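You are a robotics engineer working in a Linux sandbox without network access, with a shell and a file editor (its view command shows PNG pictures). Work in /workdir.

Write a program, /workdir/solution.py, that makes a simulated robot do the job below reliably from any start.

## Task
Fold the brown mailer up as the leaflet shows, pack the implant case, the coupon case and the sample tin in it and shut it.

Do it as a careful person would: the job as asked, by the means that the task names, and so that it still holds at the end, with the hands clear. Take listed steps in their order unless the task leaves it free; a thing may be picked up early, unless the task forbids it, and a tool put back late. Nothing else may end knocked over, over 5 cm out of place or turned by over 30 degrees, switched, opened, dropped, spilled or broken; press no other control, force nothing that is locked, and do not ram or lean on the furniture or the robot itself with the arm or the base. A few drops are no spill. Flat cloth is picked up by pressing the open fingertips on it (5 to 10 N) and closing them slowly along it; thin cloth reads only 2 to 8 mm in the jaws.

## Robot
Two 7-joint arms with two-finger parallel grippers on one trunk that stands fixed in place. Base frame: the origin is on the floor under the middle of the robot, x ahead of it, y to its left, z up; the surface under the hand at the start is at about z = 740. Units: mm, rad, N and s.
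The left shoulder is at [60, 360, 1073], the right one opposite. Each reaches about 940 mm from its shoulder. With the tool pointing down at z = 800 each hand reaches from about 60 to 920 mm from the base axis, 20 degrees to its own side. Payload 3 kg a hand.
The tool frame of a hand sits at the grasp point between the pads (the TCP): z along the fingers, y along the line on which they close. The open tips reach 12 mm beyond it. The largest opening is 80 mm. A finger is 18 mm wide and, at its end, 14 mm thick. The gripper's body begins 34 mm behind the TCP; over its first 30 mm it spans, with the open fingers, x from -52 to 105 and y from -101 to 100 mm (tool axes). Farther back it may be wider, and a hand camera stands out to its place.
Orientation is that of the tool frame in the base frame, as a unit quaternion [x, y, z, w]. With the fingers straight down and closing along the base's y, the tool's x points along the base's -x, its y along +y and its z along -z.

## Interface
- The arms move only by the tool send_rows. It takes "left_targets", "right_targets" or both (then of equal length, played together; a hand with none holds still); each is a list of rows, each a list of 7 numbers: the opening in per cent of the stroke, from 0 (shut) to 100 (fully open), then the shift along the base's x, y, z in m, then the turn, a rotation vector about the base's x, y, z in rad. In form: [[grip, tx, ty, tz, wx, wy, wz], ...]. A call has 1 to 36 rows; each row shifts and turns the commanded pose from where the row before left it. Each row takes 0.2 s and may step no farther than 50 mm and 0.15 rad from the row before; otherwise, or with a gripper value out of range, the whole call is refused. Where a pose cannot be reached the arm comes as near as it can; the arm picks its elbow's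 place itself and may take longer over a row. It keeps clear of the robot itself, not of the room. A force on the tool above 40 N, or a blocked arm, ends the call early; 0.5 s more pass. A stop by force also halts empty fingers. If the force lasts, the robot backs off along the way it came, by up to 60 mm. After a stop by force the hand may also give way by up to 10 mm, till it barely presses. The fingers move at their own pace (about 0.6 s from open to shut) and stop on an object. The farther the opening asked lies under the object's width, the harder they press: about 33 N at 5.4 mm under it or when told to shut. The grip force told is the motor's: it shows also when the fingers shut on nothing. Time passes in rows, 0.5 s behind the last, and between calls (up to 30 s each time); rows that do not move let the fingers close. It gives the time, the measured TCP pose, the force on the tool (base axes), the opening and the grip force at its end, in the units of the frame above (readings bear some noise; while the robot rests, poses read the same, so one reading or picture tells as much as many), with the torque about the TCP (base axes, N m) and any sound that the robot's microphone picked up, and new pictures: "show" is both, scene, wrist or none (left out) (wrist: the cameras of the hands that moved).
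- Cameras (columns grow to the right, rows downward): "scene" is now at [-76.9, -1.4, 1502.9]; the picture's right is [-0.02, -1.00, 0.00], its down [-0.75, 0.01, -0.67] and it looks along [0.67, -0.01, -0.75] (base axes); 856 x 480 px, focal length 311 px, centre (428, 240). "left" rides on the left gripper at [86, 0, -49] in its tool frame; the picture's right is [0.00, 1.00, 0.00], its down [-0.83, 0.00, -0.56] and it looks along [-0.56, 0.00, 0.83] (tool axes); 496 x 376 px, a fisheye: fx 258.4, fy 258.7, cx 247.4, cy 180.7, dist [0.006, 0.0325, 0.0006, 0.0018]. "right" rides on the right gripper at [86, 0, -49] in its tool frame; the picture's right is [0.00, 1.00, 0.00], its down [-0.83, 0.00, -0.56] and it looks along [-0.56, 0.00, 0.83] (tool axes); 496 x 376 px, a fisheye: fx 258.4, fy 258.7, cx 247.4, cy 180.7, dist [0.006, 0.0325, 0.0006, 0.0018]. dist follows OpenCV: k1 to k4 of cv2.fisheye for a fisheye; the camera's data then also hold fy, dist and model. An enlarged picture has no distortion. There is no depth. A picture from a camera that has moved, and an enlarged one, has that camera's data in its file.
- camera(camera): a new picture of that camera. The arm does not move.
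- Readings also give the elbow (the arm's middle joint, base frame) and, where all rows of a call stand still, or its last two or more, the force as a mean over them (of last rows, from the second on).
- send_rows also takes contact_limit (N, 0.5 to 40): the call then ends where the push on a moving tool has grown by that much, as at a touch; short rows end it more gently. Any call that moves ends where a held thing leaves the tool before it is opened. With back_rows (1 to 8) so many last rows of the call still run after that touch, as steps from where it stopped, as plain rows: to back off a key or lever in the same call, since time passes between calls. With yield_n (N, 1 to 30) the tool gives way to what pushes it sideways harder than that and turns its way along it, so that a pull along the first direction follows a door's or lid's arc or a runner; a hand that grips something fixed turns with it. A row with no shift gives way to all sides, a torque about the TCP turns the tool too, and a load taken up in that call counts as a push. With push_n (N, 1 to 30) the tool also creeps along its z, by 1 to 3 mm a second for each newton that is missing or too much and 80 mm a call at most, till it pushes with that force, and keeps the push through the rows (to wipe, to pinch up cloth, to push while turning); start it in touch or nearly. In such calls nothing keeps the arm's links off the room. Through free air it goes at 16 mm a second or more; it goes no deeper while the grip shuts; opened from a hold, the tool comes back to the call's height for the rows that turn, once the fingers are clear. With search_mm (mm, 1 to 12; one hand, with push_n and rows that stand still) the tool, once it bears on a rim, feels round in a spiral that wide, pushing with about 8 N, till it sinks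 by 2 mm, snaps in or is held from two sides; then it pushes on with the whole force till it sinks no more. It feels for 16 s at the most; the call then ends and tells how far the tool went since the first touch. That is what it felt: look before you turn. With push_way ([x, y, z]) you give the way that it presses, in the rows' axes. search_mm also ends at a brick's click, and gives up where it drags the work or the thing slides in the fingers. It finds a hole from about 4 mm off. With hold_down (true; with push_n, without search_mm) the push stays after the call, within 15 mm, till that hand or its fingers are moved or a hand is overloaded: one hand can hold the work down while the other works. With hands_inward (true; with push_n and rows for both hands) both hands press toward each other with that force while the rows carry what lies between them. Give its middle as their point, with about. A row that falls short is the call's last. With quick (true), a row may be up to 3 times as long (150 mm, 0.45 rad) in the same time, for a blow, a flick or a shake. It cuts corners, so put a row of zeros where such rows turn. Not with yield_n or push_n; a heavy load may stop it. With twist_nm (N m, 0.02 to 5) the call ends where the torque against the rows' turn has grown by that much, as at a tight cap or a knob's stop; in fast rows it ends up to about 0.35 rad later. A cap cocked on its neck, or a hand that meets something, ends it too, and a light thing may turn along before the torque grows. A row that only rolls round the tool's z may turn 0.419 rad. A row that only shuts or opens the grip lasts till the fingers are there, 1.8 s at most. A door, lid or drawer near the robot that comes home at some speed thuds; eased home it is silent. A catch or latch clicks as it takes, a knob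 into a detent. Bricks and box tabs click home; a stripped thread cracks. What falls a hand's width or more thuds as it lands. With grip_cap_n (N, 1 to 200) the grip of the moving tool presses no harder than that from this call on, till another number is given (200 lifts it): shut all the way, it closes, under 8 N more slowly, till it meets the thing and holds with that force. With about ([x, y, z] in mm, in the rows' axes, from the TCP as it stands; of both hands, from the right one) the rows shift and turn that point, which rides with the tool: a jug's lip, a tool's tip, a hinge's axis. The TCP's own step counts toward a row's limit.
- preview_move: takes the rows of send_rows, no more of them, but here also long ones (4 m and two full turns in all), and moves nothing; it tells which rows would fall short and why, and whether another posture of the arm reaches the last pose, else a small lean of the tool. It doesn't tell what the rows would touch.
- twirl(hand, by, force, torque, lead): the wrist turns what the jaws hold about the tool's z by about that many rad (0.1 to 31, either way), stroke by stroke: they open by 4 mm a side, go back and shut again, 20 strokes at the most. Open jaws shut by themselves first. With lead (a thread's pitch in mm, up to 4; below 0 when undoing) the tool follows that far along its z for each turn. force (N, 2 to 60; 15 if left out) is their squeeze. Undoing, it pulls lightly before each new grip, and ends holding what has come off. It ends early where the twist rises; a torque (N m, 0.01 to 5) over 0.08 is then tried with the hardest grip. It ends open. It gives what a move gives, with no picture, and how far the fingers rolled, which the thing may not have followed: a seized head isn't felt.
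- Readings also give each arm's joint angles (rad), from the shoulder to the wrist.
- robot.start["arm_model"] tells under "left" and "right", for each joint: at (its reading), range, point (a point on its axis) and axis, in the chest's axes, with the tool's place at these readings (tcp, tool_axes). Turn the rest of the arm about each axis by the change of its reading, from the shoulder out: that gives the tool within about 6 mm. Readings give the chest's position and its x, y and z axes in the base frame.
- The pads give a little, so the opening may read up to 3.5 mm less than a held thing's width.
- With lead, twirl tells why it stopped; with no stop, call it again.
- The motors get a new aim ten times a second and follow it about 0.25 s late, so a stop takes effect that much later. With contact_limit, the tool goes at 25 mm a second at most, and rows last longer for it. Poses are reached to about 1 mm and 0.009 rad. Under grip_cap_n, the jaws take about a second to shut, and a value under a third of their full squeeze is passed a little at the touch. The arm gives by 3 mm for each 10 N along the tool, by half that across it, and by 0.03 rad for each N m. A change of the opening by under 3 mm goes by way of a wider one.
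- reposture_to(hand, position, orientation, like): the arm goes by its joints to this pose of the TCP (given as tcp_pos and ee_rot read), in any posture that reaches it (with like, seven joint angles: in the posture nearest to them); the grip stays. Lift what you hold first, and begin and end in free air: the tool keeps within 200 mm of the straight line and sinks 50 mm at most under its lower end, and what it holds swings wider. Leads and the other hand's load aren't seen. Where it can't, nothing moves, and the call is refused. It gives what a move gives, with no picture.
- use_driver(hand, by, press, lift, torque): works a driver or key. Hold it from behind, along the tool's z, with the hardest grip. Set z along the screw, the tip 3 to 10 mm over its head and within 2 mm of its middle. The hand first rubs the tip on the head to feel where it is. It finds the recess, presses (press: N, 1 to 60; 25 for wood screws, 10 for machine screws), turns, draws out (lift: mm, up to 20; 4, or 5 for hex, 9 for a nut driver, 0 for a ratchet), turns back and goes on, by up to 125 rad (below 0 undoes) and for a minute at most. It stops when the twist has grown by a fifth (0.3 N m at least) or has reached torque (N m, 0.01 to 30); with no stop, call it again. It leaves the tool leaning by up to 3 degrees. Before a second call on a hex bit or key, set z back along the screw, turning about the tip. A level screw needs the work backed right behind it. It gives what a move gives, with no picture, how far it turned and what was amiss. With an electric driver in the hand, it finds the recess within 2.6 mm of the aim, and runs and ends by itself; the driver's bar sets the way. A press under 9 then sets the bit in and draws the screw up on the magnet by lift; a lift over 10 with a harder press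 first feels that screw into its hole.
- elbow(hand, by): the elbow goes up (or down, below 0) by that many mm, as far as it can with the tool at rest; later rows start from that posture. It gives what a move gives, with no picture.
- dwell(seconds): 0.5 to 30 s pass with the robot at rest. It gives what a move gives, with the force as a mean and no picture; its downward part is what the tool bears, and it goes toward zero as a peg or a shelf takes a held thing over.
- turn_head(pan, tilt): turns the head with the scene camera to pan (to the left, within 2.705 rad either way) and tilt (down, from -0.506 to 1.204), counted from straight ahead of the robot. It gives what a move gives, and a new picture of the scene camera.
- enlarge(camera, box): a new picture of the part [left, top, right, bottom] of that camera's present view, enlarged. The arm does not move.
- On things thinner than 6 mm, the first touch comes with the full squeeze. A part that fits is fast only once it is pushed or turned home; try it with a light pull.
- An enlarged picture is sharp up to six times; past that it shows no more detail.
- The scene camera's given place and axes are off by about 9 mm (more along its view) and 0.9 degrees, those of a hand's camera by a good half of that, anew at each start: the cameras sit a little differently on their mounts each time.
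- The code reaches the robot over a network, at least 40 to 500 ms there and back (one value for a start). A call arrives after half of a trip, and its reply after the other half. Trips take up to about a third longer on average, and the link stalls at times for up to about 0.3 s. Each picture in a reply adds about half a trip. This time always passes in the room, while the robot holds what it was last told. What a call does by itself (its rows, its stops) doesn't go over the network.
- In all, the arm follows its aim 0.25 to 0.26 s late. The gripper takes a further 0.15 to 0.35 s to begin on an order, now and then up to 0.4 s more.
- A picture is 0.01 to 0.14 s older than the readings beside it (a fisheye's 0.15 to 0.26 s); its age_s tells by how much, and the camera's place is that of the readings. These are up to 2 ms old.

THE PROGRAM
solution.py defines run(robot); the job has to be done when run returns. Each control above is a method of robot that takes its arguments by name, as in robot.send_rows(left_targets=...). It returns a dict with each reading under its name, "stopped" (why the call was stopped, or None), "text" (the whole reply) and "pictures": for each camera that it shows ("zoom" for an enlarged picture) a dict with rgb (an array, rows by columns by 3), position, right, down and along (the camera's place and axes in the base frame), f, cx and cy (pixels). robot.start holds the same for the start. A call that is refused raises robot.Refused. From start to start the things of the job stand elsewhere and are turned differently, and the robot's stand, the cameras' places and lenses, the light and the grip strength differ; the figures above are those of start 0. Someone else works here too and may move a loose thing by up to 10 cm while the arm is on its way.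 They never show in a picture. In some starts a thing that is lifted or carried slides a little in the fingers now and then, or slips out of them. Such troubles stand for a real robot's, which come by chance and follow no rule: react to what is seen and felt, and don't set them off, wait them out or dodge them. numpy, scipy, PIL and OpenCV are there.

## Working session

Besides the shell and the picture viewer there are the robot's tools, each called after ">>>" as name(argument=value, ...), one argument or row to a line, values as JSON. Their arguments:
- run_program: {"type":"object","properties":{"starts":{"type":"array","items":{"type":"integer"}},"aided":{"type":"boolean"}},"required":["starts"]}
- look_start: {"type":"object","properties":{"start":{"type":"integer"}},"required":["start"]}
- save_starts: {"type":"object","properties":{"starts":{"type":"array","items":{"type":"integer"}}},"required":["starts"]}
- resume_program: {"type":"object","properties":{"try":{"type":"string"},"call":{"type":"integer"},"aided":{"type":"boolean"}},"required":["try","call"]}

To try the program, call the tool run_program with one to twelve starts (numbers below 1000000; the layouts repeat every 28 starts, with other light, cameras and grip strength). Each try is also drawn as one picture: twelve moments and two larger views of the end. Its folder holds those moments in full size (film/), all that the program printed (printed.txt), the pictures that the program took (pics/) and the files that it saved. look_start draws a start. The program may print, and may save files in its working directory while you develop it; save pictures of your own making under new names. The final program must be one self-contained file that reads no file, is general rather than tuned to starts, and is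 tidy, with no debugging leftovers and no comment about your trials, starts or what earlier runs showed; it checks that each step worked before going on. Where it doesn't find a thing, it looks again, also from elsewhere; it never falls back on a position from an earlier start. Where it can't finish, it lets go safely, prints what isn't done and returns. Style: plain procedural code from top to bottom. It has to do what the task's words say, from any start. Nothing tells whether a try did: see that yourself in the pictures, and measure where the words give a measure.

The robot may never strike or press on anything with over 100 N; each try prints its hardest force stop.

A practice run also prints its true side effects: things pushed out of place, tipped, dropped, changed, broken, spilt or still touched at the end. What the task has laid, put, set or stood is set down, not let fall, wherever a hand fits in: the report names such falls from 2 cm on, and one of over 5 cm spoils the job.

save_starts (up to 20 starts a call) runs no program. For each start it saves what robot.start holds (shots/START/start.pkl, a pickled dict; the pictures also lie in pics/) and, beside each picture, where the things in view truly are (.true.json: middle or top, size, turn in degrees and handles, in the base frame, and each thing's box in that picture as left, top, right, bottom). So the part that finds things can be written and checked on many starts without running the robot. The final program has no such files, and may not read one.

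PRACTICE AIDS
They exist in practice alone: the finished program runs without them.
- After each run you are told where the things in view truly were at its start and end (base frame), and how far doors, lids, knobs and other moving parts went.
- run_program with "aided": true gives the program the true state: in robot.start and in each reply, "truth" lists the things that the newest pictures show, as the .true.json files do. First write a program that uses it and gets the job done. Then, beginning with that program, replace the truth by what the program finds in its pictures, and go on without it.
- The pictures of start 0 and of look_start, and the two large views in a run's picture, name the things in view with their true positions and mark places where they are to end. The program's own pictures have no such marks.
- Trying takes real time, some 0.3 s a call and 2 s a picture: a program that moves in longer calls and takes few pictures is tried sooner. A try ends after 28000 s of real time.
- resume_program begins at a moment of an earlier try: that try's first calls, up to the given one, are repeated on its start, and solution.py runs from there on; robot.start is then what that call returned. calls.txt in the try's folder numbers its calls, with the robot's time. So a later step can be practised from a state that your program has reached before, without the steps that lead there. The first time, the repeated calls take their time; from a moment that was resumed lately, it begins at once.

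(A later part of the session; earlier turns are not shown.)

```bash
cd /workdir && ls runs/116_start122 | grep -v view_ | head -20; grep -oh 'passed its limit at [0-9]* N' runs/1[01]*/log.txt | sort | uniq -c; grep -h 'passed its limit' runs/10[7-9]*/log.txt runs/11*/log.txt | awk '{print $3}' | sort | uniq -c; grep -h -e 'push_blank' -e genexpr runs/10[7-9]*/log.txt runs/11*/log.txt | grep -c stopped;  grep -h -e 'push_blank:11[23]' runs/10[7-9]*/log.txt runs/11*/log.txt | wc -l
```

```text
calls.txt
film
film.png
joints.txt
log.txt
pics
printed.txt
solution.py
state_01.pkl
state_02.pkl
state_03.pkl
state_04.pkl
state_05.pkl
state_06.pkl
      3 passed its limit at 124 N
     24 passed its limit at 40 N
      6 passed its limit at 46 N
      5 passed its limit at 47 N
      2 passed its limit at 50 N
      2 passed its limit at 53 N
      2 passed its limit at 55 N
      1 passed its limit at 56 N
      2 passed its limit at 57 N
      2 passed its limit at 58 N
      3 passed its limit at 63 N
      3 passed its limit at 66 N
      2 passed its limit at 95 N
      1 <genexpr>:1123
      7 a
      2 move
      1 press_top:1467
      3 push_blank:1121
      1 push_blank:1130
      3 roll_side_wall:1407
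      4 roll_side_wall:1408
      2 roll_side_wall:1413
      2 roll_side_wall:1414
25
356
```

```bash
cd /workdir && grep -E 'passed its limit at (124|95|6[0-9]|5[0-9]) N' runs/1[01]*/log.txt | grep -v -e '!!' | sed -e 's/|l.*> / /' | cut -c1-170;  grep -E 'passed its limit' runs/10[7-9]*/log.txt runs/11*/log.txt | grep -v -e '!!' | sed -e 's/|l.*> / /' | cut -c1-170
```

```text
runs/101_start11/log.txt:#443 t=861 bend_tuck:1558   ['stopped in row 15 (left hand): the force on the tool passed its limit at 55 N (the readings are from after the stop
runs/101_start2/log.txt:#433 t=956 pinch_lid:1227   ['stopped in row 8 (left hand): the force on the tool passed its limit at 58 N (the readings are from after the stop);
runs/101_start3/log.txt:#382 t=928 bend_tuck:1557 repost  ['stopped (left hand): the force on the tool passed its limit at 56 N (the readings are from after the stop); th
runs/101_start3/log.txt:#383 t=930 bend_tuck:1557   ['stopped in row 6 (left hand): the force on the tool passed its limit at 50 N (the readings are from after the stop);
runs/101_start4/log.txt:#431 t=1053 pinch_lid:1227   ['stopped in row 8 (left hand): the force on the tool passed its limit at 57 N (the readings are from after the stop)
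runs/101_start4/log.txt:#438 t=1074 pinch_lid:1227   ['stopped in row 8 (left hand): the force on the tool passed its limit at 66 N (the readings are from after the stop)
runs/101_start5/log.txt:#441 t=913 pinch_lid:1227   ['stopped in row 8 (left hand): the force on the tool passed its limit at 95 N (the readings are from after the stop);
runs/101_start5/log.txt:#448 t=929 pinch_lid:1227   ['stopped in row 8 (left hand): the force on the tool passed its limit at 124 N (the readings are from after the stop)
runs/101_start5/log.txt:#449 t=930 let_go:443   ['stopped in row 1 (left hand): the force on the tool passed its limit at 53 N (the readings are from after the stop); the
runs/101_start6/log.txt:#325 t=662 press_top:1442   ['stopped in row 7 (left hand): the force on the tool passed its limit at 63 N (the readings are from after the stop);
runs/107_start32/log.txt:#284 t=589 roll_side_wall:1407   ['stopped in row 6 (left hand): the force on the tool passed its limit at 40 N (the readings are from after the 
runs/107_start33/log.txt:#294 t=669 roll_side_wall:1407   ['stopped in row 6 (left hand): the force on the tool passed its limit at 40 N (the readings are from after the 
runs/107_start38/log.txt:#278 t=592 roll_side_wall:1407   ['stopped in row 6 (left hand): the force on the tool passed its limit at 40 N (the readings are from after the 
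runs/109_start40/log.txt:#76 t=139 push_blank:1121   ['stopped in row 20 (left hand): the force on the tool passed its limit at 40 N (the readings are from after the stop
runs/109_start40/log.txt:#94 t=176 push_blank:1121   ['stopped in row 8 (left hand): the force on the tool passed its limit at 40 N (the readings are from after the stop)
runs/109_start40/log.txt:#113 t=220 push_blank:1121   ['stopped in row 21 (left hand): the force on the tool passed its limit at 40 N (the readings are from after the sto
runs/109_start41/log.txt:#258 t=627 roll_side_wall:1408   ['stopped in row 6 (left hand): the force on the tool passed its limit at 40 N (the readings are from after the 
runs/109_start59/log.txt:#300 t=641 press_top:1467   ['stopped in row 3 (left hand): the force on the tool passed its limit at 40 N (the readings are from after the stop)
runs/109_start65/log.txt:#287 t=601 roll_side_wall:1408   ['stopped in row 6 (right hand): the force on the tool passed its limit at 46 N (the readings are from after the
runs/109_start65/log.txt:#305 t=648 roll_side_wall:1408   ['stopped in row 7 (right hand): the force on the tool passed its limit at 46 N (the readings are from after the
runs/109_start65/log.txt:#321 t=691 roll_side_wall:1408   ['stopped in row 6 (right hand): the force on the tool passed its limit at 47 N (the readings are from after the
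runs/110_start56/log.txt:#299 t=632 roll_side_wall:1413   ['stopped in row 5 (left hand): the force on the tool passed its limit at 40 N (the readings are from after the 
runs/110_start58/log.txt:#316 t=660 roll_side_wall:1413   ['stopped in row 8 (left hand): the force on the tool passed its limit at 40 N (the readings are from after the 
runs/111_start93/log.txt:#294 t=657 roll_side_wall:1414   ['stopped in row 8 (left hand): the force on the tool passed its limit at 40 N (the readings are from after the 
runs/111_start95/log.txt:#276 t=586 roll_side_wall:1414   ['stopped in row 8 (left hand): the force on the tool passed its limit at 40 N (the readings are from after the 
runs/116_start122/log.txt:#60 t=99 push_blank:1130   ['stopped in row 7 (right hand): the force on the tool passed its limit at 40 N (the readings are from after the stop
runs/116_start122/log.txt:#77 t=127 <genexpr>:1123   ['stopped in row 3 (right hand): the force on the tool passed its limit at 40 N (the readings are from after the stop
```

```bash
cd /workdir && ./mk final && cp solution.py dev/final_117.py && wc solution.py && grep -n -E "open\(|truth|pickle|log\(" solution.py | head
```

```text
 1729 10050 77317 solution.py
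536:    colour = np.log(cv2.GaussianBlur(picture['rgb'].astype(np.float32), (0, 0), 0.7) + 4)
826:    light = np.log(picture['rgb'].astype(np.float32).mean(2) + 4)
1023:    light = np.log(cv2.GaussianBlur(picture['rgb'].astype(np.float32), (0, 0), 1.5) + 4)
```

>>> run_program(
  starts=[14,15,16,17,18,19,20,21,22,23],
  aided=false,
)

```text
start 14: the program ran to its end; ended at 84 s after 50 calls; force stops 0; side effects: none; picture: runs/117_start14/film.png
truly, at the start (base frame, mm): brown mailer middle [587.0, 42.0, 741.0], turned -120.0 degrees; implant case middle [548.0, 445.0, 749.0], turned -176.0 degrees; brown mailer inside top [591.0, 40.0, 743.0], turned -120.0 degrees; coupon case middle [675.0, -370.0, 748.0], turned -68.0 degrees; sample tin middle [691.0, -259.0, 749.0], turned 29.0 degrees; brown mailer left front ear middle [570.0, 181.0, 741.0], turned to -0.0 degrees (shut 90.0, open 0.0); brown mailer left wall top middle [670.0, 186.0, 741.0], turned to -0.0 degrees (shut 90.0, open 0.0); brown mailer left outer wall middle [651.0, 153.0, 741.0], turned to -0.0 degrees (shut 90.0, open 0.0); brown mailer left inner wall middle [688.0, 218.0, 741.0], turned to -0.0 degrees (shut 90.0, open 0.0); brown mailer right inner wall middle [487.0, -135.0, 741.0], turned to -0.0 degrees (shut 90.0, open 0.0); brown mailer left back ear middle [717.0, 98.0, 741.0], turned to 0.0 degrees (shut 90.0, open 0.0); brown mailer right wall top middle [505.0, -103.0, 741.0], turned to -0.0 degrees (shut 90.0, open 0.0); brown mailer front wall middle [513.0, 84.0, 741.0], turned to 0.0 degrees (shut 90.0, open 0.0); brown mailer right outer wall middle [524.0, -70.0, 741.0], turned to -0.0 degrees (shut 90.0, open 0.0); brown mailer right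 back ear middle [605.0, -98.0, 741.0], turned to 0.0 degrees (shut 90.0, open 0.0); brown mailer back wall middle [662.0, -1.0, 741.0], turned to -0.0 degrees (shut 90.0, open 0.0)
truly, at the end (base frame, mm): brown mailer middle [521.0, 51.0, 742.0], turned -90.0 degrees; implant case middle [548.0, 445.0, 749.0], turned -176.0 degrees; brown mailer inside top [525.0, 51.0, 743.0], turned -90.0 degrees; coupon case middle [675.0, -370.0, 748.0], turned -68.0 degrees; sample tin middle [691.0, -259.0, 749.0], turned 29.0 degrees; brown mailer left inner wall middle [521.0, 253.0, 742.0], turned to 0.0 degrees (shut 90.0, open 0.0); brown mailer left wall top middle [521.0, 216.0, 742.0], turned to 0.0 degrees (shut 90.0, open 0.0); brown mailer left front ear middle [437.0, 164.0, 742.0], turned to 1.3 degrees (shut 90.0, open 0.0); brown mailer left outer wall middle [521.0, 179.0, 742.0], turned to 0.1 degrees (shut 90.0, open 0.0); brown mailer right inner wall middle [520.0, -152.0, 742.0], turned to -0.0 degrees (shut 90.0, open 0.0); brown mailer left back ear middle [606.0, 163.0, 742.0], turned to 0.2 degrees (shut 90.0, open 0.0); brown mailer right wall top middle [520.0, -115.0, 742.0], turned to 0.0 degrees (shut 90.0, open 0.0); brown mailer right outer wall middle [520.0, -77.0, 742.0], turned to -0.0 degrees (shut 90.0, open 0.0); brown mailer right front ear middle [436.0, -62.0, 742.0], turned to 0.0 degrees (shut 90.0, open 0.0); brown mailer front wall middle [435.0, 51.0, 741.0], turned to -0.0 degrees (shut 90.0, open 0.0); brown mailer left lid wing middle [691.0, 157.0, 742.0], turned to 0.2 degrees (shut 90.0, open 0.0)
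truly, parts that move: brown mailer left front ear turns from 90 (shut) to 0 (open) degrees: -0 at the start, -0 to 1.3 on the way, 1.3 at the end; brown mailer left wall top turns from 90 (shut) to 0 (open) degrees: -0 at the start, -0 to -0 on the way, 0 at the end; brown mailer left outer wall turns from 90 (shut) to 0 (open) degrees: -0 at the start, -0 to 0.1 on the way, 0.1 at the end; brown mailer left inner wall turns from 90 (shut) to 0 (open) degrees: -0 at the start, -0 to -0 on the way, 0 at the end; brown mailer right inner wall turns from 90 (shut) to 0 (open) degrees: -0 at the start, -0 to -0 on the way, -0 at the end; brown mailer left back ear turns from 90 (shut) to 0 (open) degrees: 0 at the start, 0 to 0.2 on the way, 0.2 at the end; brown mailer right wall top turns from 90 (shut) to 0 (open) degrees: -0 at the start, -0 to -0 on the way, 0 at the end; brown mailer front wall turns from 90 (shut) to 0 (open) degrees: 0 at the start, 0 to 0 on the way, -0 at the end
Trying to start the back crease: the left hand found no way to its place.
Trying to start the back crease: the left hand found no way to its place.
Trying to start the back crease: the left hand found no way to its place.
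Not done: I could not start the back crease (the left hand found no way to its place), nor do the steps after it.

start 15: the program ran to its end; ended at 125 s after 87 calls; force stops 0; side effects: none; picture: runs/117_start15/film.png
truly, at the start (base frame, mm): brown mailer middle [595.0, 55.0, 741.0], turned 111.0 degrees; implant case middle [649.0, 331.0, 749.0], turned 44.0 degrees; brown mailer inside top [592.0, 53.0, 743.0], turned 111.0 degrees; coupon case middle [487.0, -258.0, 748.0], turned -10.0 degrees; sample tin middle [592.0, -224.0, 749.0], turned 104.0 degrees; brown mailer left inner wall middle [669.0, -134.0, 741.0], turned to -0.0 degrees (shut 90.0, open 0.0); brown mailer left back ear middle [558.0, -81.0, 741.0], turned to 0.0 degrees (shut 90.0, open 0.0); brown mailer left lid wing middle [476.0, -107.0, 741.0], turned to 0.0 degrees (shut 90.0, open 0.0); brown mailer left wall top middle [656.0, -100.0, 741.0], turned to -0.0 degrees (shut 90.0, open 0.0); brown mailer left outer wall middle [642.0, -64.0, 741.0], turned to -0.0 degrees (shut 90.0, open 0.0); brown mailer right front ear middle [633.0, 190.0, 741.0], turned to -0.0 degrees (shut 90.0, open 0.0); brown mailer right wall top middle [535.0, 209.0, 741.0], turned to -0.0 degrees (shut 90.0, open 0.0); brown mailer right outer wall middle [549.0, 174.0, 741.0], turned to -0.0 degrees (shut 90.0, open 0.0); brown mailer right inner wall middle [522.0, 244.0, 741.0], turned to -0.0 degrees (shut 90.0, open 0.0); brown mailer front wall middle [675.0, 86.0, 741.0], turned to 0.0 degrees (shut 90.0, open 0.0); brown mailer left front ear middle [715.0, -20.0, 741.0], turned to -0.0 degrees (shut 90.0, open 0.0)
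truly, at the end (base frame, mm): brown mailer middle [595.0, 55.0, 741.0], turned 111.0 degrees; implant case middle [649.0, 331.0, 749.0], turned 44.0 degrees; brown mailer inside top [592.0, 53.0, 743.0], turned 111.0 degrees; coupon case middle [496.0, -360.0, 748.0], turned -2.0 degrees; sample tin middle [616.0, -331.0, 749.0], turned 104.0 degrees; brown mailer right inner wall middle [522.0, 244.0, 741.0], turned to -0.0 degrees (shut 90.0, open 0.0); brown mailer right wall top middle [535.0, 209.0, 741.0], turned to -0.0 degrees (shut 90.0, open 0.0); brown mailer right outer wall middle [549.0, 174.0, 741.0], turned to -0.0 degrees (shut 90.0, open 0.0); brown mailer right back ear middle [476.0, 129.0, 741.0], turned to 0.0 degrees (shut 90.0, open 0.0); brown mailer right front ear middle [633.0, 190.0, 741.0], turned to -0.0 degrees (shut 90.0, open 0.0); brown mailer left lid wing middle [476.0, -107.0, 741.0], turned to 0.0 degrees (shut 90.0, open 0.0); brown mailer right lid wing middle [398.0, 93.0, 741.0], turned to 0.0 degrees (shut 90.0, open 0.0); brown mailer left back ear middle [558.0, -81.0, 741.0], turned to 0.0 degrees (shut 90.0, open 0.0); brown mailer left inner wall middle [669.0, -134.0, 741.0], turned to -0.0 degrees (shut 90.0, open 0.0)
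truly, parts that move: brown mailer left inner wall turns from 90 (shut) to 0 (open) degrees: -0 at the start, -0 to -0 on the way, -0 at the end; brown mailer left back ear turns from 90 (shut) to 0 (open) degrees: 0 at the start, 0 to 0 on the way, 0 at the end; brown mailer left lid wing turns from 90 (shut) to 0 (open) degrees: 0 at the start, 0 to 0 on the way, 0 at the end; brown mailer left wall top turns from 90 (shut) to 0 (open) degrees: -0 at the start, -0 to -0 on the way, -0 at the end; brown mailer left outer wall turns from 90 (shut) to 0 (open) degrees: -0 at the start, -0 to -0 on the way, -0 at the end; brown mailer right front ear turns from 90 (shut) to 0 (open) degrees: -0 at the start, -0 to -0 on the way, -0 at the end; brown mailer right wall top turns from 90 (shut) to 0 (open) degrees: -0 at the start, -0 to -0 on the way, -0 at the end; brown mailer right outer wall turns from 90 (shut) to 0 (open) degrees: -0 at the start, -0 to -0 on the way, -0 at the end
Trying to slide the blank to the table's edge: the right hand found no way to its place.
Trying to slide the blank to the table's edge: the right hand found no way to its place.
Trying to slide the blank to the table's edge: the right hand found no way to its place.
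Not done: I could not slide the blank to the table's edge (the right hand found no way to its place), nor do the steps after it.

start 16: the program ran to its end; ended at 942 s after 419 calls; force stops 0; side effects: none; picture: runs/117_start16/film.png
truly, at the start (base frame, mm): brown mailer middle [534.0, -100.0, 741.0], turned 34.0 degrees; implant case middle [395.0, 359.0, 749.0], turned 67.0 degrees; brown mailer inside top [532.0, -97.0, 743.0], turned 34.0 degrees; coupon case middle [483.0, -375.0, 748.0], turned 116.0 degrees; sample tin middle [569.0, -398.0, 749.0], turned -66.0 degrees; brown mailer left front ear middle [488.0, -233.0, 741.0], turned to -0.0 degrees (shut 90.0, open 0.0); brown mailer left wall top middle [397.0, -193.0, 741.0], turned to -0.0 degrees (shut 90.0, open 0.0); brown mailer left inner wall middle [366.0, -214.0, 741.0], turned to -0.0 degrees (shut 90.0, open 0.0); brown mailer left outer wall middle [428.0, -172.0, 741.0], turned to -0.0 degrees (shut 90.0, open 0.0); brown mailer front wall middle [582.0, -171.0, 741.0], turned to 0.0 degrees (shut 90.0, open 0.0); brown mailer lid middle [438.0, 41.0, 741.0], turned to -0.0 degrees (shut 90.0, open 0.0); brown mailer tuck flap middle [393.0, 108.0, 741.0], turned to -0.0 degrees (shut 90.0, open 0.0); brown mailer left lid wing middle [350.0, -20.0, 741.0], turned to 0.0 degrees (shut 90.0, open 0.0); brown mailer back wall middle [486.0, -29.0, 741.0], turned to -0.0 degrees (shut 90.0, open 0.0); brown mailer right lid wing middle [527.0, 101.0, 741.0], turned to 0.0 degrees (shut 90.0, open 0.0); brown mailer left back ear middle [393.0, -93.0, 741.0], turned to 0.0 degrees (shut 90.0, open 0.0)
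truly, at the end (base frame, mm): brown mailer middle [509.0, 9.0, 741.0], turned -94.0 degrees; brown mailer left wall top middle [515.0, 99.0, 810.0], turned to 94.0 degrees (shut 90.0, open 0.0); brown mailer right wall top middle [503.0, -81.0, 810.0], turned to 94.2 degrees (shut 90.0, open 0.0); brown mailer left front ear middle [487.0, 101.0, 774.0], turned to 89.5 degrees (shut 90.0, open 0.0); brown mailer left outer wall middle [515.0, 102.0, 776.0], turned to 89.6 degrees (shut 90.0, open 0.0); brown mailer left lid wing middle [517.0, 91.0, 786.0], turned to 89.1 degrees (shut 90.0, open 0.0); brown mailer left inner wall middle [515.0, 95.0, 776.0], turned to 85.3 degrees (shut 90.0, open 0.0); brown mailer right outer wall middle [503.0, -84.0, 776.0], turned to 89.6 degrees (shut 90.0, open 0.0); brown mailer right front ear middle [475.0, -79.0, 774.0], turned to 89.5 degrees (shut 90.0, open 0.0); brown mailer right inner wall middle [504.0, -77.0, 776.0], turned to 85.2 degrees (shut 90.0, open 0.0); brown mailer right lid wing middle [507.0, -67.0, 787.0], turned to 103.2 degrees (shut 90.0, open 0.0); brown mailer lid middle [512.0, 9.0, 812.0], turned to 89.8 degrees (shut 90.0, open 0.0); brown mailer tuck flap middle [462.0, 12.0, 781.0], turned to 89.9 degrees (shut 90.0, open 0.0); brown mailer front wall middle [458.0, 12.0, 776.0], turned to 91.1 degrees (shut 90.0, open 0.0)
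truly, parts that move: brown mailer left front ear turns from 90 (shut) to 0 (open) degrees: -0 at the start, -36.7 to 172 on the way, 89.5 at the end; brown mailer left wall top turns from 90 (shut) to 0 (open) degrees: -0 at the start, -0.5 to 99 on the way, 94 at the end; brown mailer left inner wall turns from 90 (shut) to 0 (open) degrees: -0 at the start, -0.1 to 110.1 on the way, 85.3 at the end; brown mailer left outer wall turns from 90 (shut) to 0 (open) degrees: -0 at the start, -2.3 to 90.4 on the way, 89.6 at the end; brown mailer front wall turns from 90 (shut) to 0 (open) degrees: 0 at the start, -4.8 to 151.6 on the way, 91.1 at the end; brown mailer lid turns from 90 (shut) to 0 (open) degrees: -0 at the start, -102.3 to 89.8 on the way, 89.8 at the end; brown mailer tuck flap turns from 90 (shut) to 0 (open) degrees: -0 at the start, -0 to 112.7 on the way, 89.9 at the end; brown mailer left lid wing turns from 90 (shut) to 0 (open) degrees: 0 at the start, -1.6 to 107.7 on the way, 89.1 at the end
Trying to pack the sample tin: a move was stopped (stopped in row 3 (right hand): the held thing left the tool; the commanded pose is now the measured one).
The mailer is folded, packed and shut.

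start 17: the program ran to its end; ended at 960 s after 430 calls; force stops 0; side effects: none; picture: runs/117_start17/film.png
truly, at the start (base frame, mm): brown mailer middle [530.0, 46.0, 741.0], turned -53.0 degrees; implant case middle [506.0, 400.0, 749.0], turned 93.0 degrees; brown mailer inside top [533.0, 48.0, 743.0], turned -53.0 degrees; coupon case middle [411.0, -161.0, 748.0], turned 174.0 degrees; sample tin middle [543.0, -197.0, 749.0], turned 167.0 degrees; brown mailer left lid wing middle [602.0, 234.0, 741.0], turned to 0.0 degrees (shut 90.0, open 0.0); brown mailer right inner wall middle [651.0, -117.0, 741.0], turned to -0.0 degrees (shut 90.0, open 0.0); brown mailer left back ear middle [531.0, 187.0, 741.0], turned to 0.0 degrees (shut 90.0, open 0.0); brown mailer right wall top middle [629.0, -87.0, 741.0], turned to -0.0 degrees (shut 90.0, open 0.0); brown mailer right front ear middle [529.0, -95.0, 741.0], turned to -0.0 degrees (shut 90.0, open 0.0); brown mailer right outer wall middle [606.0, -57.0, 741.0], turned to -0.0 degrees (shut 90.0, open 0.0); brown mailer lid middle [667.0, 148.0, 741.0], turned to -0.0 degrees (shut 90.0, open 0.0); brown mailer left wall top middle [431.0, 179.0, 741.0], turned to -0.0 degrees (shut 90.0, open 0.0); brown mailer tuck flap middle [732.0, 196.0, 741.0], turned to -0.0 degrees (shut 90.0, open 0.0); brown mailer left outer wall middle [454.0, 149.0, 741.0], turned to -0.0 degrees (shut 90.0, open 0.0); brown mailer left inner wall middle [409.0, 209.0, 741.0], turned to -0.0 degrees (shut 90.0, open 0.0)
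truly, at the end (base frame, mm): brown mailer middle [498.0, 4.0, 741.0], turned -92.0 degrees; brown mailer left wall top middle [501.0, 95.0, 810.0], turned to 93.7 degrees (shut 90.0, open 0.0); brown mailer right wall top middle [495.0, -86.0, 810.0], turned to 94.1 degrees (shut 90.0, open 0.0); brown mailer left front ear middle [473.0, 95.0, 774.0], turned to 89.5 degrees (shut 90.0, open 0.0); brown mailer left outer wall middle [501.0, 98.0, 776.0], turned to 89.6 degrees (shut 90.0, open 0.0); brown mailer left lid wing middle [505.0, 87.0, 786.0], turned to 89.1 degrees (shut 90.0, open 0.0); brown mailer left inner wall middle [501.0, 91.0, 776.0], turned to 85.7 degrees (shut 90.0, open 0.0); brown mailer right outer wall middle [495.0, -89.0, 776.0], turned to 89.6 degrees (shut 90.0, open 0.0); brown mailer right front ear middle [467.0, -85.0, 774.0], turned to 89.5 degrees (shut 90.0, open 0.0); brown mailer right inner wall middle [495.0, -82.0, 776.0], turned to 85.3 degrees (shut 90.0, open 0.0); brown mailer right lid wing middle [499.0, -72.0, 787.0], turned to 103.2 degrees (shut 90.0, open 0.0); brown mailer lid middle [502.0, 4.0, 812.0], turned to 90.6 degrees (shut 90.0, open 0.0)
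truly, parts that move: brown mailer left lid wing turns from 90 (shut) to 0 (open) degrees: 0 at the start, -1.3 to 105.7 on the way, 89.1 at the end; brown mailer right inner wall turns from 90 (shut) to 0 (open) degrees: -0 at the start, -0 to 113.9 on the way, 85.3 at the end; brown mailer left back ear turns from 90 (shut) to 0 (open) degrees: 0 at the start, -3.1 to 141.9 on the way, 89.4 at the end; brown mailer right wall top turns from 90 (shut) to 0 (open) degrees: -0 at the start, -0.5 to 99.1 on the way, 94.1 at the end; brown mailer right front ear turns from 90 (shut) to 0 (open) degrees: -0 at the start, -29.4 to 172 on the way, 89.5 at the end; brown mailer right outer wall turns from 90 (shut) to 0 (open) degrees: -0 at the start, -1.9 to 90.4 on the way, 89.6 at the end; brown mailer lid turns from 90 (shut) to 0 (open) degrees: -0 at the start, -102.4 to 90.6 on the way, 90.6 at the end; brown mailer left wall top turns from 90 (shut) to 0 (open) degrees: -0 at the start, -0.5 to 98.6 on the way, 93.7 at the end
The mailer is folded, packed and shut.

start 18: the program ran to its end; ended at 831 s after 390 calls; force stops 0; side effects: none; picture: runs/117_start18/film.png
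truly, at the start (base frame, mm): brown mailer middle [452.0, -2.0, 741.0], turned -113.0 degrees; implant case middle [443.0, 353.0, 749.0], turned 146.0 degrees; brown mailer inside top [456.0, -4.0, 743.0], turned -113.0 degrees; coupon case middle [517.0, -386.0, 748.0], turned 86.0 degrees; sample tin middle [412.0, -330.0, 749.0], turned -99.0 degrees; brown mailer left inner wall middle [531.0, 185.0, 741.0], turned to -0.0 degrees (shut 90.0, open 0.0); brown mailer left wall top middle [517.0, 151.0, 741.0], turned to -0.0 degrees (shut 90.0, open 0.0); brown mailer left outer wall middle [502.0, 116.0, 741.0], turned to -0.0 degrees (shut 90.0, open 0.0); brown mailer left back ear middle [574.0, 69.0, 741.0], turned to 0.0 degrees (shut 90.0, open 0.0); brown mailer left front ear middle [418.0, 134.0, 741.0], turned to -0.0 degrees (shut 90.0, open 0.0); brown mailer left lid wing middle [650.0, 31.0, 741.0], turned to 0.0 degrees (shut 90.0, open 0.0); brown mailer right lid wing middle [567.0, -167.0, 741.0], turned to 0.0 degrees (shut 90.0, open 0.0); brown mailer back wall middle [532.0, -36.0, 741.0], turned to -0.0 degrees (shut 90.0, open 0.0); brown mailer front wall middle [373.0, 31.0, 741.0], turned to 0.0 degrees (shut 90.0, open 0.0); leaflet middle [827.0, 106.0, 873.0], turned -73.0 degrees; brown mailer right back ear middle [486.0, -139.0, 741.0], turned to 0.0 degrees (shut 90.0, open 0.0)
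truly, at the end (base frame, mm): brown mailer middle [499.0, 11.0, 741.0], turned -93.0 degrees; brown mailer left wall top middle [504.0, 101.0, 810.0], turned to 93.6 degrees (shut 90.0, open 0.0); brown mailer left front ear middle [476.0, 103.0, 774.0], turned to 89.5 degrees (shut 90.0, open 0.0); brown mailer left outer wall middle [505.0, 104.0, 776.0], turned to 89.6 degrees (shut 90.0, open 0.0); brown mailer right wall top middle [494.0, -79.0, 810.0], turned to 94.8 degrees (shut 90.0, open 0.0); brown mailer left lid wing middle [509.0, 93.0, 786.0], turned to 89.1 degrees (shut 90.0, open 0.0); brown mailer left inner wall middle [504.0, 97.0, 776.0], turned to 85.8 degrees (shut 90.0, open 0.0); brown mailer right outer wall middle [494.0, -82.0, 776.0], turned to 89.6 degrees (shut 90.0, open 0.0); brown mailer right front ear middle [466.0, -77.0, 774.0], turned to 89.5 degrees (shut 90.0, open 0.0); brown mailer right inner wall middle [494.0, -75.0, 776.0], turned to 84.6 degrees (shut 90.0, open 0.0); brown mailer right lid wing middle [500.0, -65.0, 786.0], turned to 103.2 degrees (shut 90.0, open 0.0); brown mailer lid middle [504.0, 11.0, 811.0], turned to 91.8 degrees (shut 90.0, open 0.0); brown mailer tuck flap middle [453.0, 14.0, 780.0], turned to 87.7 degrees (shut 90.0, open 0.0); brown mailer front wall middle [449.0, 14.0, 776.0], turned to 91.1 degrees (shut 90.0, open 0.0)
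truly, parts that move: brown mailer left inner wall turns from 90 (shut) to 0 (open) degrees: -0 at the start, -0 to 111.1 on the way, 85.8 at the end; brown mailer left wall top turns from 90 (shut) to 0 (open) degrees: -0 at the start, -0.5 to 98.5 on the way, 93.6 at the end; brown mailer left outer wall turns from 90 (shut) to 0 (open) degrees: -0 at the start, -0.8 to 90.3 on the way, 89.6 at the end; brown mailer left back ear turns from 90 (shut) to 0 (open) degrees: 0 at the start, -2.4 to 141.2 on the way, 89.4 at the end; brown mailer left front ear turns from 90 (shut) to 0 (open) degrees: -0 at the start, -28 to 172 on the way, 89.5 at the end; brown mailer left lid wing turns from 90 (shut) to 0 (open) degrees: 0 at the start, -1.7 to 104.8 on the way, 89.1 at the end; brown mailer right lid wing turns from 90 (shut) to 0 (open) degrees: 0 at the start, -0.5 to 172 on the way, 103.2 at the end; brown mailer back wall turns from 90 (shut) to 0 (open) degrees: -0 at the start, -1.6 to 137.4 on the way, 87.7 at the end
The mailer is folded, packed and shut.

start 19: the program ran to its end; ended at 896 s after 446 calls; force stops 0; side effects: none; picture: runs/117_start19/film.png
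truly, at the start (base frame, mm): brown mailer middle [432.0, -60.0, 741.0], turned -104.0 degrees; implant case middle [488.0, 225.0, 749.0], turned 139.0 degrees; brown mailer inside top [436.0, -61.0, 743.0], turned -104.0 degrees; coupon case middle [538.0, -331.0, 748.0], turned 25.0 degrees; sample tin middle [472.0, -451.0, 749.0], turned 72.0 degrees; brown mailer left back ear middle [541.0, 29.0, 741.0], turned to 0.0 degrees (shut 90.0, open 0.0); brown mailer left wall top middle [471.0, 101.0, 741.0], turned to -0.0 degrees (shut 90.0, open 0.0); brown mailer left outer wall middle [462.0, 64.0, 741.0], turned to -0.0 degrees (shut 90.0, open 0.0); brown mailer left lid wing middle [622.0, 4.0, 741.0], turned to 0.0 degrees (shut 90.0, open 0.0); brown mailer left inner wall middle [480.0, 137.0, 741.0], turned to -0.0 degrees (shut 90.0, open 0.0); brown mailer back wall middle [516.0, -81.0, 741.0], turned to -0.0 degrees (shut 90.0, open 0.0); brown mailer left front ear middle [377.0, 69.0, 741.0], turned to -0.0 degrees (shut 90.0, open 0.0); brown mailer lid middle [598.0, -101.0, 741.0], turned to -0.0 degrees (shut 90.0, open 0.0); brown mailer right lid wing middle [571.0, -205.0, 741.0], turned to 0.0 degrees (shut 90.0, open 0.0); brown mailer right back ear middle [487.0, -190.0, 741.0], turned to 0.0 degrees (shut 90.0, open 0.0); brown mailer right inner wall middle [384.0, -257.0, 741.0], turned to -0.0 degrees (shut 90.0, open 0.0)
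truly, at the end (base frame, mm): brown mailer middle [505.0, 10.0, 741.0], turned -93.0 degrees; brown mailer left wall top middle [509.0, 101.0, 810.0], turned to 93.4 degrees (shut 90.0, open 0.0); brown mailer left front ear middle [480.0, 102.0, 775.0], turned to 89.5 degrees (shut 90.0, open 0.0); brown mailer right wall top middle [500.0, -80.0, 810.0], turned to 94.6 degrees (shut 90.0, open 0.0); brown mailer left outer wall middle [509.0, 104.0, 776.0], turned to 89.6 degrees (shut 90.0, open 0.0); brown mailer left lid wing middle [509.0, 93.0, 787.0], turned to 89.1 degrees (shut 90.0, open 0.0); brown mailer left inner wall middle [509.0, 97.0, 776.0], turned to 86.0 degrees (shut 90.0, open 0.0); brown mailer right outer wall middle [500.0, -83.0, 776.0], turned to 89.6 degrees (shut 90.0, open 0.0); brown mailer right front ear middle [471.0, -78.0, 775.0], turned to 89.5 degrees (shut 90.0, open 0.0); brown mailer right inner wall middle [500.0, -76.0, 776.0], turned to 84.8 degrees (shut 90.0, open 0.0); brown mailer right lid wing middle [501.0, -66.0, 787.0], turned to 103.2 degrees (shut 90.0, open 0.0); brown mailer lid middle [505.0, 10.0, 812.0], turned to 87.3 degrees (shut 90.0, open 0.0); brown mailer tuck flap middle [456.0, 13.0, 782.0], turned to 92.3 degrees (shut 90.0, open 0.0); brown mailer front wall middle [453.0, 13.0, 776.0], turned to 89.3 degrees (shut 90.0, open 0.0)
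truly, parts that move: brown mailer left back ear turns from 90 (shut) to 0 (open) degrees: 0 at the start, -2.6 to 136.8 on the way, 89.5 at the end; brown mailer left wall top turns from 90 (shut) to 0 (open) degrees: -0 at the start, -0.5 to 98.9 on the way, 93.4 at the end; brown mailer left outer wall turns from 90 (shut) to 0 (open) degrees: -0 at the start, -1.9 to 90.4 on the way, 89.6 at the end; brown mailer left lid wing turns from 90 (shut) to 0 (open) degrees: 0 at the start, -1.4 to 98.7 on the way, 89.1 at the end; brown mailer left inner wall turns from 90 (shut) to 0 (open) degrees: -0 at the start, -0 to 111.6 on the way, 86 at the end; brown mailer back wall turns from 90 (shut) to 0 (open) degrees: -0 at the start, -1.3 to 137.8 on the way, 91 at the end; brown mailer left front ear turns from 90 (shut) to 0 (open) degrees: -0 at the start, -29.2 to 172 on the way, 89.5 at the end; brown mailer lid turns from 90 (shut) to 0 (open) degrees: -0 at the start, -101.9 to 87.3 on the way, 87.3 at the end
The mailer is folded, packed and shut.

start 20: the program ran to its end; ended at 1139 s after 487 calls; force stops 1, the hardest at 40 N; side effects: none; picture: runs/117_start20/film.png
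truly, at the start (base frame, mm): brown mailer middle [416.0, 60.0, 741.0], turned -75.0 degrees; implant case middle [304.0, 331.0, 749.0], turned -92.0 degrees; brown mailer inside top [420.0, 61.0, 743.0], turned -75.0 degrees; coupon case middle [280.0, -122.0, 748.0], turned -6.0 degrees; sample tin middle [597.0, -169.0, 749.0], turned -73.0 degrees; brown mailer left lid wing middle [552.0, 208.0, 741.0], turned to 0.0 degrees (shut 90.0, open 0.0); brown mailer left back ear middle [469.0, 191.0, 741.0], turned to 0.0 degrees (shut 90.0, open 0.0); brown mailer right inner wall middle [469.0, -136.0, 741.0], turned to -0.0 degrees (shut 90.0, open 0.0); brown mailer left inner wall middle [364.0, 256.0, 741.0], turned to -0.0 degrees (shut 90.0, open 0.0); brown mailer left wall top middle [373.0, 220.0, 741.0], turned to -0.0 degrees (shut 90.0, open 0.0); brown mailer left outer wall middle [383.0, 184.0, 741.0], turned to -0.0 degrees (shut 90.0, open 0.0); brown mailer right wall top middle [460.0, -100.0, 741.0], turned to -0.0 degrees (shut 90.0, open 0.0); brown mailer right lid wing middle [608.0, 1.0, 741.0], turned to 0.0 degrees (shut 90.0, open 0.0); brown mailer right back ear middle [527.0, -27.0, 741.0], turned to 0.0 degrees (shut 90.0, open 0.0); brown mailer lid middle [581.0, 104.0, 741.0], turned to -0.0 degrees (shut 90.0, open 0.0); leaflet middle [821.0, 30.0, 873.0], turned -89.0 degrees
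truly, at the end (base frame, mm): brown mailer middle [502.0, 5.0, 741.0], turned -92.0 degrees; brown mailer left wall top middle [506.0, 95.0, 810.0], turned to 94.0 degrees (shut 90.0, open 0.0); brown mailer right wall top middle [498.0, -85.0, 810.0], turned to 94.3 degrees (shut 90.0, open 0.0); brown mailer left front ear middle [478.0, 96.0, 774.0], turned to 89.5 degrees (shut 90.0, open 0.0); brown mailer left outer wall middle [506.0, 98.0, 776.0], turned to 89.6 degrees (shut 90.0, open 0.0); brown mailer left lid wing middle [512.0, 87.0, 785.0], turned to 89.1 degrees (shut 90.0, open 0.0); brown mailer left inner wall middle [506.0, 91.0, 776.0], turned to 85.4 degrees (shut 90.0, open 0.0); brown mailer right outer wall middle [498.0, -89.0, 776.0], turned to 89.6 degrees (shut 90.0, open 0.0); brown mailer right front ear middle [470.0, -84.0, 774.0], turned to 89.5 degrees (shut 90.0, open 0.0); brown mailer right inner wall middle [498.0, -81.0, 776.0], turned to 85.1 degrees (shut 90.0, open 0.0); brown mailer right lid wing middle [505.0, -72.0, 786.0], turned to 103.2 degrees (shut 90.0, open 0.0); brown mailer lid middle [508.0, 5.0, 810.0], turned to 93.4 degrees (shut 90.0, open 0.0)
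truly, parts that move: brown mailer left lid wing turns from 90 (shut) to 0 (open) degrees: 0 at the start, -1.8 to 106.5 on the way, 89.1 at the end; brown mailer left back ear turns from 90 (shut) to 0 (open) degrees: 0 at the start, -2 to 141.5 on the way, 89.4 at the end; brown mailer right inner wall turns from 90 (shut) to 0 (open) degrees: -0 at the start, -0 to 109.7 on the way, 85.1 at the end; brown mailer left inner wall turns from 90 (shut) to 0 (open) degrees: -0 at the start, -0 to 107.2 on the way, 85.4 at the end; brown mailer left wall top turns from 90 (shut) to 0 (open) degrees: -0 at the start, -0.5 to 98.4 on the way, 94 at the end; brown mailer left outer wall turns from 90 (shut) to 0 (open) degrees: -0 at the start, -0.8 to 90.4 on the way, 89.6 at the end; brown mailer right wall top turns from 90 (shut) to 0 (open) degrees: -0 at the start, -0.5 to 99.1 on the way, 94.3 at the end; brown mailer right lid wing turns from 90 (shut) to 0 (open) degrees: 0 at the start, -0.2 to 172 on the way, 103.2 at the end
Trying to shut the lid: a move was stopped (stopped in row 6 (left hand): the force on the tool passed its limit at 40 N (the readings are from after the stop); the commanded pose is now the measured one).
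The mailer is folded, packed and shut.

start 21: the program ran to its end; ended at 907 s after 435 calls; force stops 1, the hardest at 40 N; side effects: none; picture: runs/117_start21/film.png
truly, at the start (base frame, mm): brown mailer middle [420.0, 29.0, 741.0], turned -59.0 degrees; implant case middle [378.0, 452.0, 749.0], turned 107.0 degrees; brown mailer inside top [423.0, 31.0, 743.0], turned -59.0 degrees; coupon case middle [539.0, -261.0, 748.0], turned 140.0 degrees; sample tin middle [413.0, -189.0, 749.0], turned 175.0 degrees; brown mailer tuck flap middle [635.0, 158.0, 741.0], turned to -0.0 degrees (shut 90.0, open 0.0); brown mailer right inner wall middle [524.0, -145.0, 741.0], turned to -0.0 degrees (shut 90.0, open 0.0); brown mailer left lid wing middle [511.0, 209.0, 741.0], turned to 0.0 degrees (shut 90.0, open 0.0); brown mailer lid middle [566.0, 117.0, 741.0], turned to -0.0 degrees (shut 90.0, open 0.0); leaflet middle [804.0, 25.0, 873.0], turned -91.0 degrees; brown mailer right wall top middle [505.0, -113.0, 741.0], turned to -0.0 degrees (shut 90.0, open 0.0); brown mailer right outer wall middle [486.0, -81.0, 741.0], turned to -0.0 degrees (shut 90.0, open 0.0); brown mailer left back ear middle [435.0, 169.0, 741.0], turned to 0.0 degrees (shut 90.0, open 0.0); brown mailer right lid wing middle [621.0, 24.0, 741.0], turned to 0.0 degrees (shut 90.0, open 0.0); brown mailer back wall middle [494.0, 74.0, 741.0], turned to -0.0 degrees (shut 90.0, open 0.0); brown mailer right back ear middle [550.0, -24.0, 741.0], turned to 0.0 degrees (shut 90.0, open 0.0)
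truly, at the end (base frame, mm): brown mailer middle [499.0, 4.0, 741.0], turned -93.0 degrees; brown mailer left wall top middle [504.0, 94.0, 810.0], turned to 91.2 degrees (shut 90.0, open 0.0); brown mailer right wall top middle [494.0, -86.0, 810.0], turned to 91.5 degrees (shut 90.0, open 0.0); brown mailer left front ear middle [476.0, 96.0, 774.0], turned to 89.5 degrees (shut 90.0, open 0.0); brown mailer left outer wall middle [504.0, 98.0, 776.0], turned to 89.6 degrees (shut 90.0, open 0.0); brown mailer left lid wing middle [506.0, 86.0, 785.0], turned to 89.1 degrees (shut 90.0, open 0.0); brown mailer right outer wall middle [494.0, -89.0, 776.0], turned to 89.6 degrees (shut 90.0, open 0.0); brown mailer left inner wall middle [504.0, 91.0, 777.0], turned to 88.2 degrees (shut 90.0, open 0.0); brown mailer right front ear middle [466.0, -84.0, 774.0], turned to 89.5 degrees (shut 90.0, open 0.0); brown mailer right inner wall middle [495.0, -82.0, 777.0], turned to 87.9 degrees (shut 90.0, open 0.0); brown mailer right lid wing middle [497.0, -72.0, 786.0], turned to 103.2 degrees (shut 90.0, open 0.0); brown mailer lid middle [501.0, 4.0, 811.0], turned to 89.7 degrees (shut 90.0, open 0.0)
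truly, parts that move: brown mailer tuck flap turns from 90 (shut) to 0 (open) degrees: -0 at the start, -0 to 114.6 on the way, 89.9 at the end; brown mailer right inner wall turns from 90 (shut) to 0 (open) degrees: -0 at the start, -0 to 109.7 on the way, 87.9 at the end; brown mailer left lid wing turns from 90 (shut) to 0 (open) degrees: 0 at the start, -2.5 to 107.9 on the way, 89.1 at the end; brown mailer lid turns from 90 (shut) to 0 (open) degrees: -0 at the start, -102.2 to 89.7 on the way, 89.7 at the end; brown mailer right wall top turns from 90 (shut) to 0 (open) degrees: -0 at the start, -0.5 to 92.4 on the way, 91.5 at the end; brown mailer right outer wall turns from 90 (shut) to 0 (open) degrees: -0 at the start, -1.7 to 90.4 on the way, 89.6 at the end; brown mailer left back ear turns from 90 (shut) to 0 (open) degrees: 0 at the start, -1.4 to 139.6 on the way, 89.5 at the end; brown mailer right lid wing turns from 90 (shut) to 0 (open) degrees: 0 at the start, -0.1 to 172 on the way, 103.2 at the end
Trying to shut the lid: a move was stopped (stopped in row 5 (left hand): the force on the tool passed its limit at 40 N (the readings are from after the stop); the commanded pose is now the measured one).
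The mailer is folded, packed and shut.

start 22: the program ran to its end; ended at 1108 s after 511 calls; force stops 3, the hardest at 40 N; side effects: none; picture: runs/117_start22/film.png
truly, at the start (base frame, mm): brown mailer middle [450.0, 318.0, 741.0], turned -134.0 degrees; implant case middle [456.0, 551.0, 749.0], turned -63.0 degrees; brown mailer inside top [453.0, 315.0, 743.0], turned -134.0 degrees; coupon case middle [379.0, -153.0, 748.0], turned 118.0 degrees; sample tin middle [489.0, -56.0, 749.0], turned -89.0 degrees; brown mailer left front ear middle [468.0, 458.0, 741.0], turned to -0.0 degrees (shut 90.0, open 0.0); brown mailer front wall middle [389.0, 378.0, 741.0], turned to 0.0 degrees (shut 90.0, open 0.0); brown mailer left outer wall middle [539.0, 410.0, 741.0], turned to -0.0 degrees (shut 90.0, open 0.0); brown mailer left wall top middle [566.0, 437.0, 741.0], turned to -0.0 degrees (shut 90.0, open 0.0); brown mailer left inner wall middle [592.0, 463.0, 741.0], turned to -0.0 degrees (shut 90.0, open 0.0); brown mailer right front ear middle [311.0, 296.0, 741.0], turned to -0.0 degrees (shut 90.0, open 0.0); brown mailer left back ear middle [589.0, 340.0, 741.0], turned to 0.0 degrees (shut 90.0, open 0.0); brown mailer back wall middle [512.0, 258.0, 741.0], turned to -0.0 degrees (shut 90.0, open 0.0); brown mailer right lid wing middle [497.0, 123.0, 741.0], turned to 0.0 degrees (shut 90.0, open 0.0); brown mailer right outer wall middle [361.0, 226.0, 741.0], turned to -0.0 degrees (shut 90.0, open 0.0); brown mailer tuck flap middle [630.0, 143.0, 741.0], turned to -0.0 degrees (shut 90.0, open 0.0)
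truly, at the end (base frame, mm): brown mailer middle [491.0, 8.0, 741.0], turned -95.0 degrees; brown mailer left wall top middle [499.0, 97.0, 810.0], turned to 93.8 degrees (shut 90.0, open 0.0); brown mailer right wall top middle [483.0, -82.0, 810.0], turned to 94.3 degrees (shut 90.0, open 0.0); brown mailer left front ear middle [470.0, 100.0, 775.0], turned to 89.5 degrees (shut 90.0, open 0.0); brown mailer left outer wall middle [499.0, 101.0, 776.0], turned to 89.6 degrees (shut 90.0, open 0.0); brown mailer left lid wing middle [504.0, 89.0, 785.0], turned to 89.1 degrees (shut 90.0, open 0.0); brown mailer left inner wall middle [498.0, 94.0, 776.0], turned to 85.6 degrees (shut 90.0, open 0.0); brown mailer right outer wall middle [483.0, -86.0, 776.0], turned to 89.6 degrees (shut 90.0, open 0.0); brown mailer right front ear middle [454.0, -80.0, 775.0], turned to 89.5 degrees (shut 90.0, open 0.0); brown mailer right inner wall middle [483.0, -79.0, 776.0], turned to 85.1 degrees (shut 90.0, open 0.0); brown mailer right lid wing middle [490.0, -69.0, 785.0], turned to 103.2 degrees (shut 90.0, open 0.0); brown mailer lid middle [496.0, 7.0, 810.0], turned to 93.3 degrees (shut 90.0, open 0.0); brown mailer tuck flap middle [444.0, 12.0, 779.0], turned to 86.0 degrees (shut 90.0, open 0.0); brown mailer front wall middle [439.0, 12.0, 776.0], turned to 90.0 degrees (shut 90.0, open 0.0)
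truly, parts that move: brown mailer left front ear turns from 90 (shut) to 0 (open) degrees: -0 at the start, -30.2 to 172 on the way, 89.5 at the end; brown mailer front wall turns from 90 (shut) to 0 (open) degrees: 0 at the start, -3.4 to 149.8 on the way, 90 at the end; brown mailer left outer wall turns from 90 (shut) to 0 (open) degrees: -0 at the start, -1.8 to 90.4 on the way, 89.6 at the end; brown mailer left wall top turns from 90 (shut) to 0 (open) degrees: -0 at the start, -0.5 to 99.1 on the way, 93.8 at the end; brown mailer left inner wall turns from 90 (shut) to 0 (open) degrees: -0 at the start, -0 to 109.7 on the way, 85.6 at the end; brown mailer right front ear turns from 90 (shut) to 0 (open) degrees: -0 at the start, -30.2 to 172 on the way, 89.5 at the end; brown mailer left back ear turns from 90 (shut) to 0 (open) degrees: 0 at the start, -2.3 to 138.5 on the way, 89.4 at the end; brown mailer back wall turns from 90 (shut) to 0 (open) degrees: -0 at the start, -0.8 to 137.5 on the way, 87.1 at the end
The mailer is folded, packed and shut.

start 23: the program ran to its end; ended at 949 s after 446 calls; force stops 0; side effects: none; picture: runs/117_start23/film.png
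truly, at the start (base frame, mm): brown mailer middle [450.0, -86.0, 741.0], turned -129.0 degrees; implant case middle [366.0, 201.0, 749.0], turned 114.0 degrees; brown mailer inside top [453.0, -89.0, 743.0], turned -129.0 degrees; coupon case middle [576.0, -379.0, 748.0], turned -90.0 degrees; sample tin middle [458.0, -378.0, 749.0], turned -175.0 degrees; brown mailer left front ear middle [456.0, 54.0, 741.0], turned to -0.0 degrees (shut 90.0, open 0.0); brown mailer left outer wall middle [531.0, 13.0, 741.0], turned to -0.0 degrees (shut 90.0, open 0.0); brown mailer left wall top middle [555.0, 42.0, 741.0], turned to -0.0 degrees (shut 90.0, open 0.0); brown mailer left inner wall middle [579.0, 71.0, 741.0], turned to -0.0 degrees (shut 90.0, open 0.0); brown mailer front wall middle [384.0, -32.0, 741.0], turned to 0.0 degrees (shut 90.0, open 0.0); brown mailer left back ear middle [587.0, -53.0, 741.0], turned to 0.0 degrees (shut 90.0, open 0.0); brown mailer right lid wing middle [514.0, -277.0, 741.0], turned to 0.0 degrees (shut 90.0, open 0.0); brown mailer back wall middle [517.0, -141.0, 741.0], turned to -0.0 degrees (shut 90.0, open 0.0); brown mailer right back ear middle [445.0, -227.0, 741.0], turned to 0.0 degrees (shut 90.0, open 0.0); brown mailer left lid wing middle [650.0, -111.0, 741.0], turned to 0.0 degrees (shut 90.0, open 0.0); brown mailer right front ear middle [314.0, -120.0, 741.0], turned to -0.0 degrees (shut 90.0, open 0.0)
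truly, at the end (base frame, mm): brown mailer middle [506.0, 5.0, 741.0], turned -94.0 degrees; brown mailer left wall top middle [512.0, 95.0, 810.0], turned to 93.3 degrees (shut 90.0, open 0.0); brown mailer right wall top middle [500.0, -85.0, 810.0], turned to 94.7 degrees (shut 90.0, open 0.0); brown mailer left front ear middle [483.0, 96.0, 775.0], turned to 89.5 degrees (shut 90.0, open 0.0); brown mailer left outer wall middle [512.0, 98.0, 776.0], turned to 89.6 degrees (shut 90.0, open 0.0); brown mailer left lid wing middle [512.0, 87.0, 786.0], turned to 89.1 degrees (shut 90.0, open 0.0); brown mailer right outer wall middle [500.0, -89.0, 776.0], turned to 89.6 degrees (shut 90.0, open 0.0); brown mailer left inner wall middle [512.0, 91.0, 776.0], turned to 86.1 degrees (shut 90.0, open 0.0); brown mailer right front ear middle [471.0, -83.0, 775.0], turned to 89.5 degrees (shut 90.0, open 0.0); brown mailer right inner wall middle [500.0, -82.0, 776.0], turned to 84.7 degrees (shut 90.0, open 0.0); brown mailer right lid wing middle [501.0, -71.0, 787.0], turned to 103.2 degrees (shut 90.0, open 0.0); brown mailer lid middle [506.0, 5.0, 812.0], turned to 87.5 degrees (shut 90.0, open 0.0); brown mailer tuck flap middle [457.0, 8.0, 782.0], turned to 92.1 degrees (shut 90.0, open 0.0)
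truly, parts that move: brown mailer left front ear turns from 90 (shut) to 0 (open) degrees: -0 at the start, -29.4 to 172 on the way, 89.5 at the end; brown mailer left outer wall turns from 90 (shut) to 0 (open) degrees: -0 at the start, -2 to 90.3 on the way, 89.6 at the end; brown mailer left wall top turns from 90 (shut) to 0 (open) degrees: -0 at the start, -0.5 to 98.9 on the way, 93.3 at the end; brown mailer left inner wall turns from 90 (shut) to 0 (open) degrees: -0 at the start, -0 to 109.4 on the way, 86.1 at the end; brown mailer front wall turns from 90 (shut) to 0 (open) degrees: 0 at the start, -4.7 to 149.6 on the way, 89.3 at the end; brown mailer left back ear turns from 90 (shut) to 0 (open) degrees: 0 at the start, -3.9 to 141.9 on the way, 89.5 at the end; brown mailer right lid wing turns from 90 (shut) to 0 (open) degrees: 0 at the start, 0 to 172 on the way, 103.2 at the end; brown mailer back wall turns from 90 (shut) to 0 (open) degrees: -0 at the start, -1.5 to 138.8 on the way, 91 at the end
The mailer is folded, packed and shut.
```

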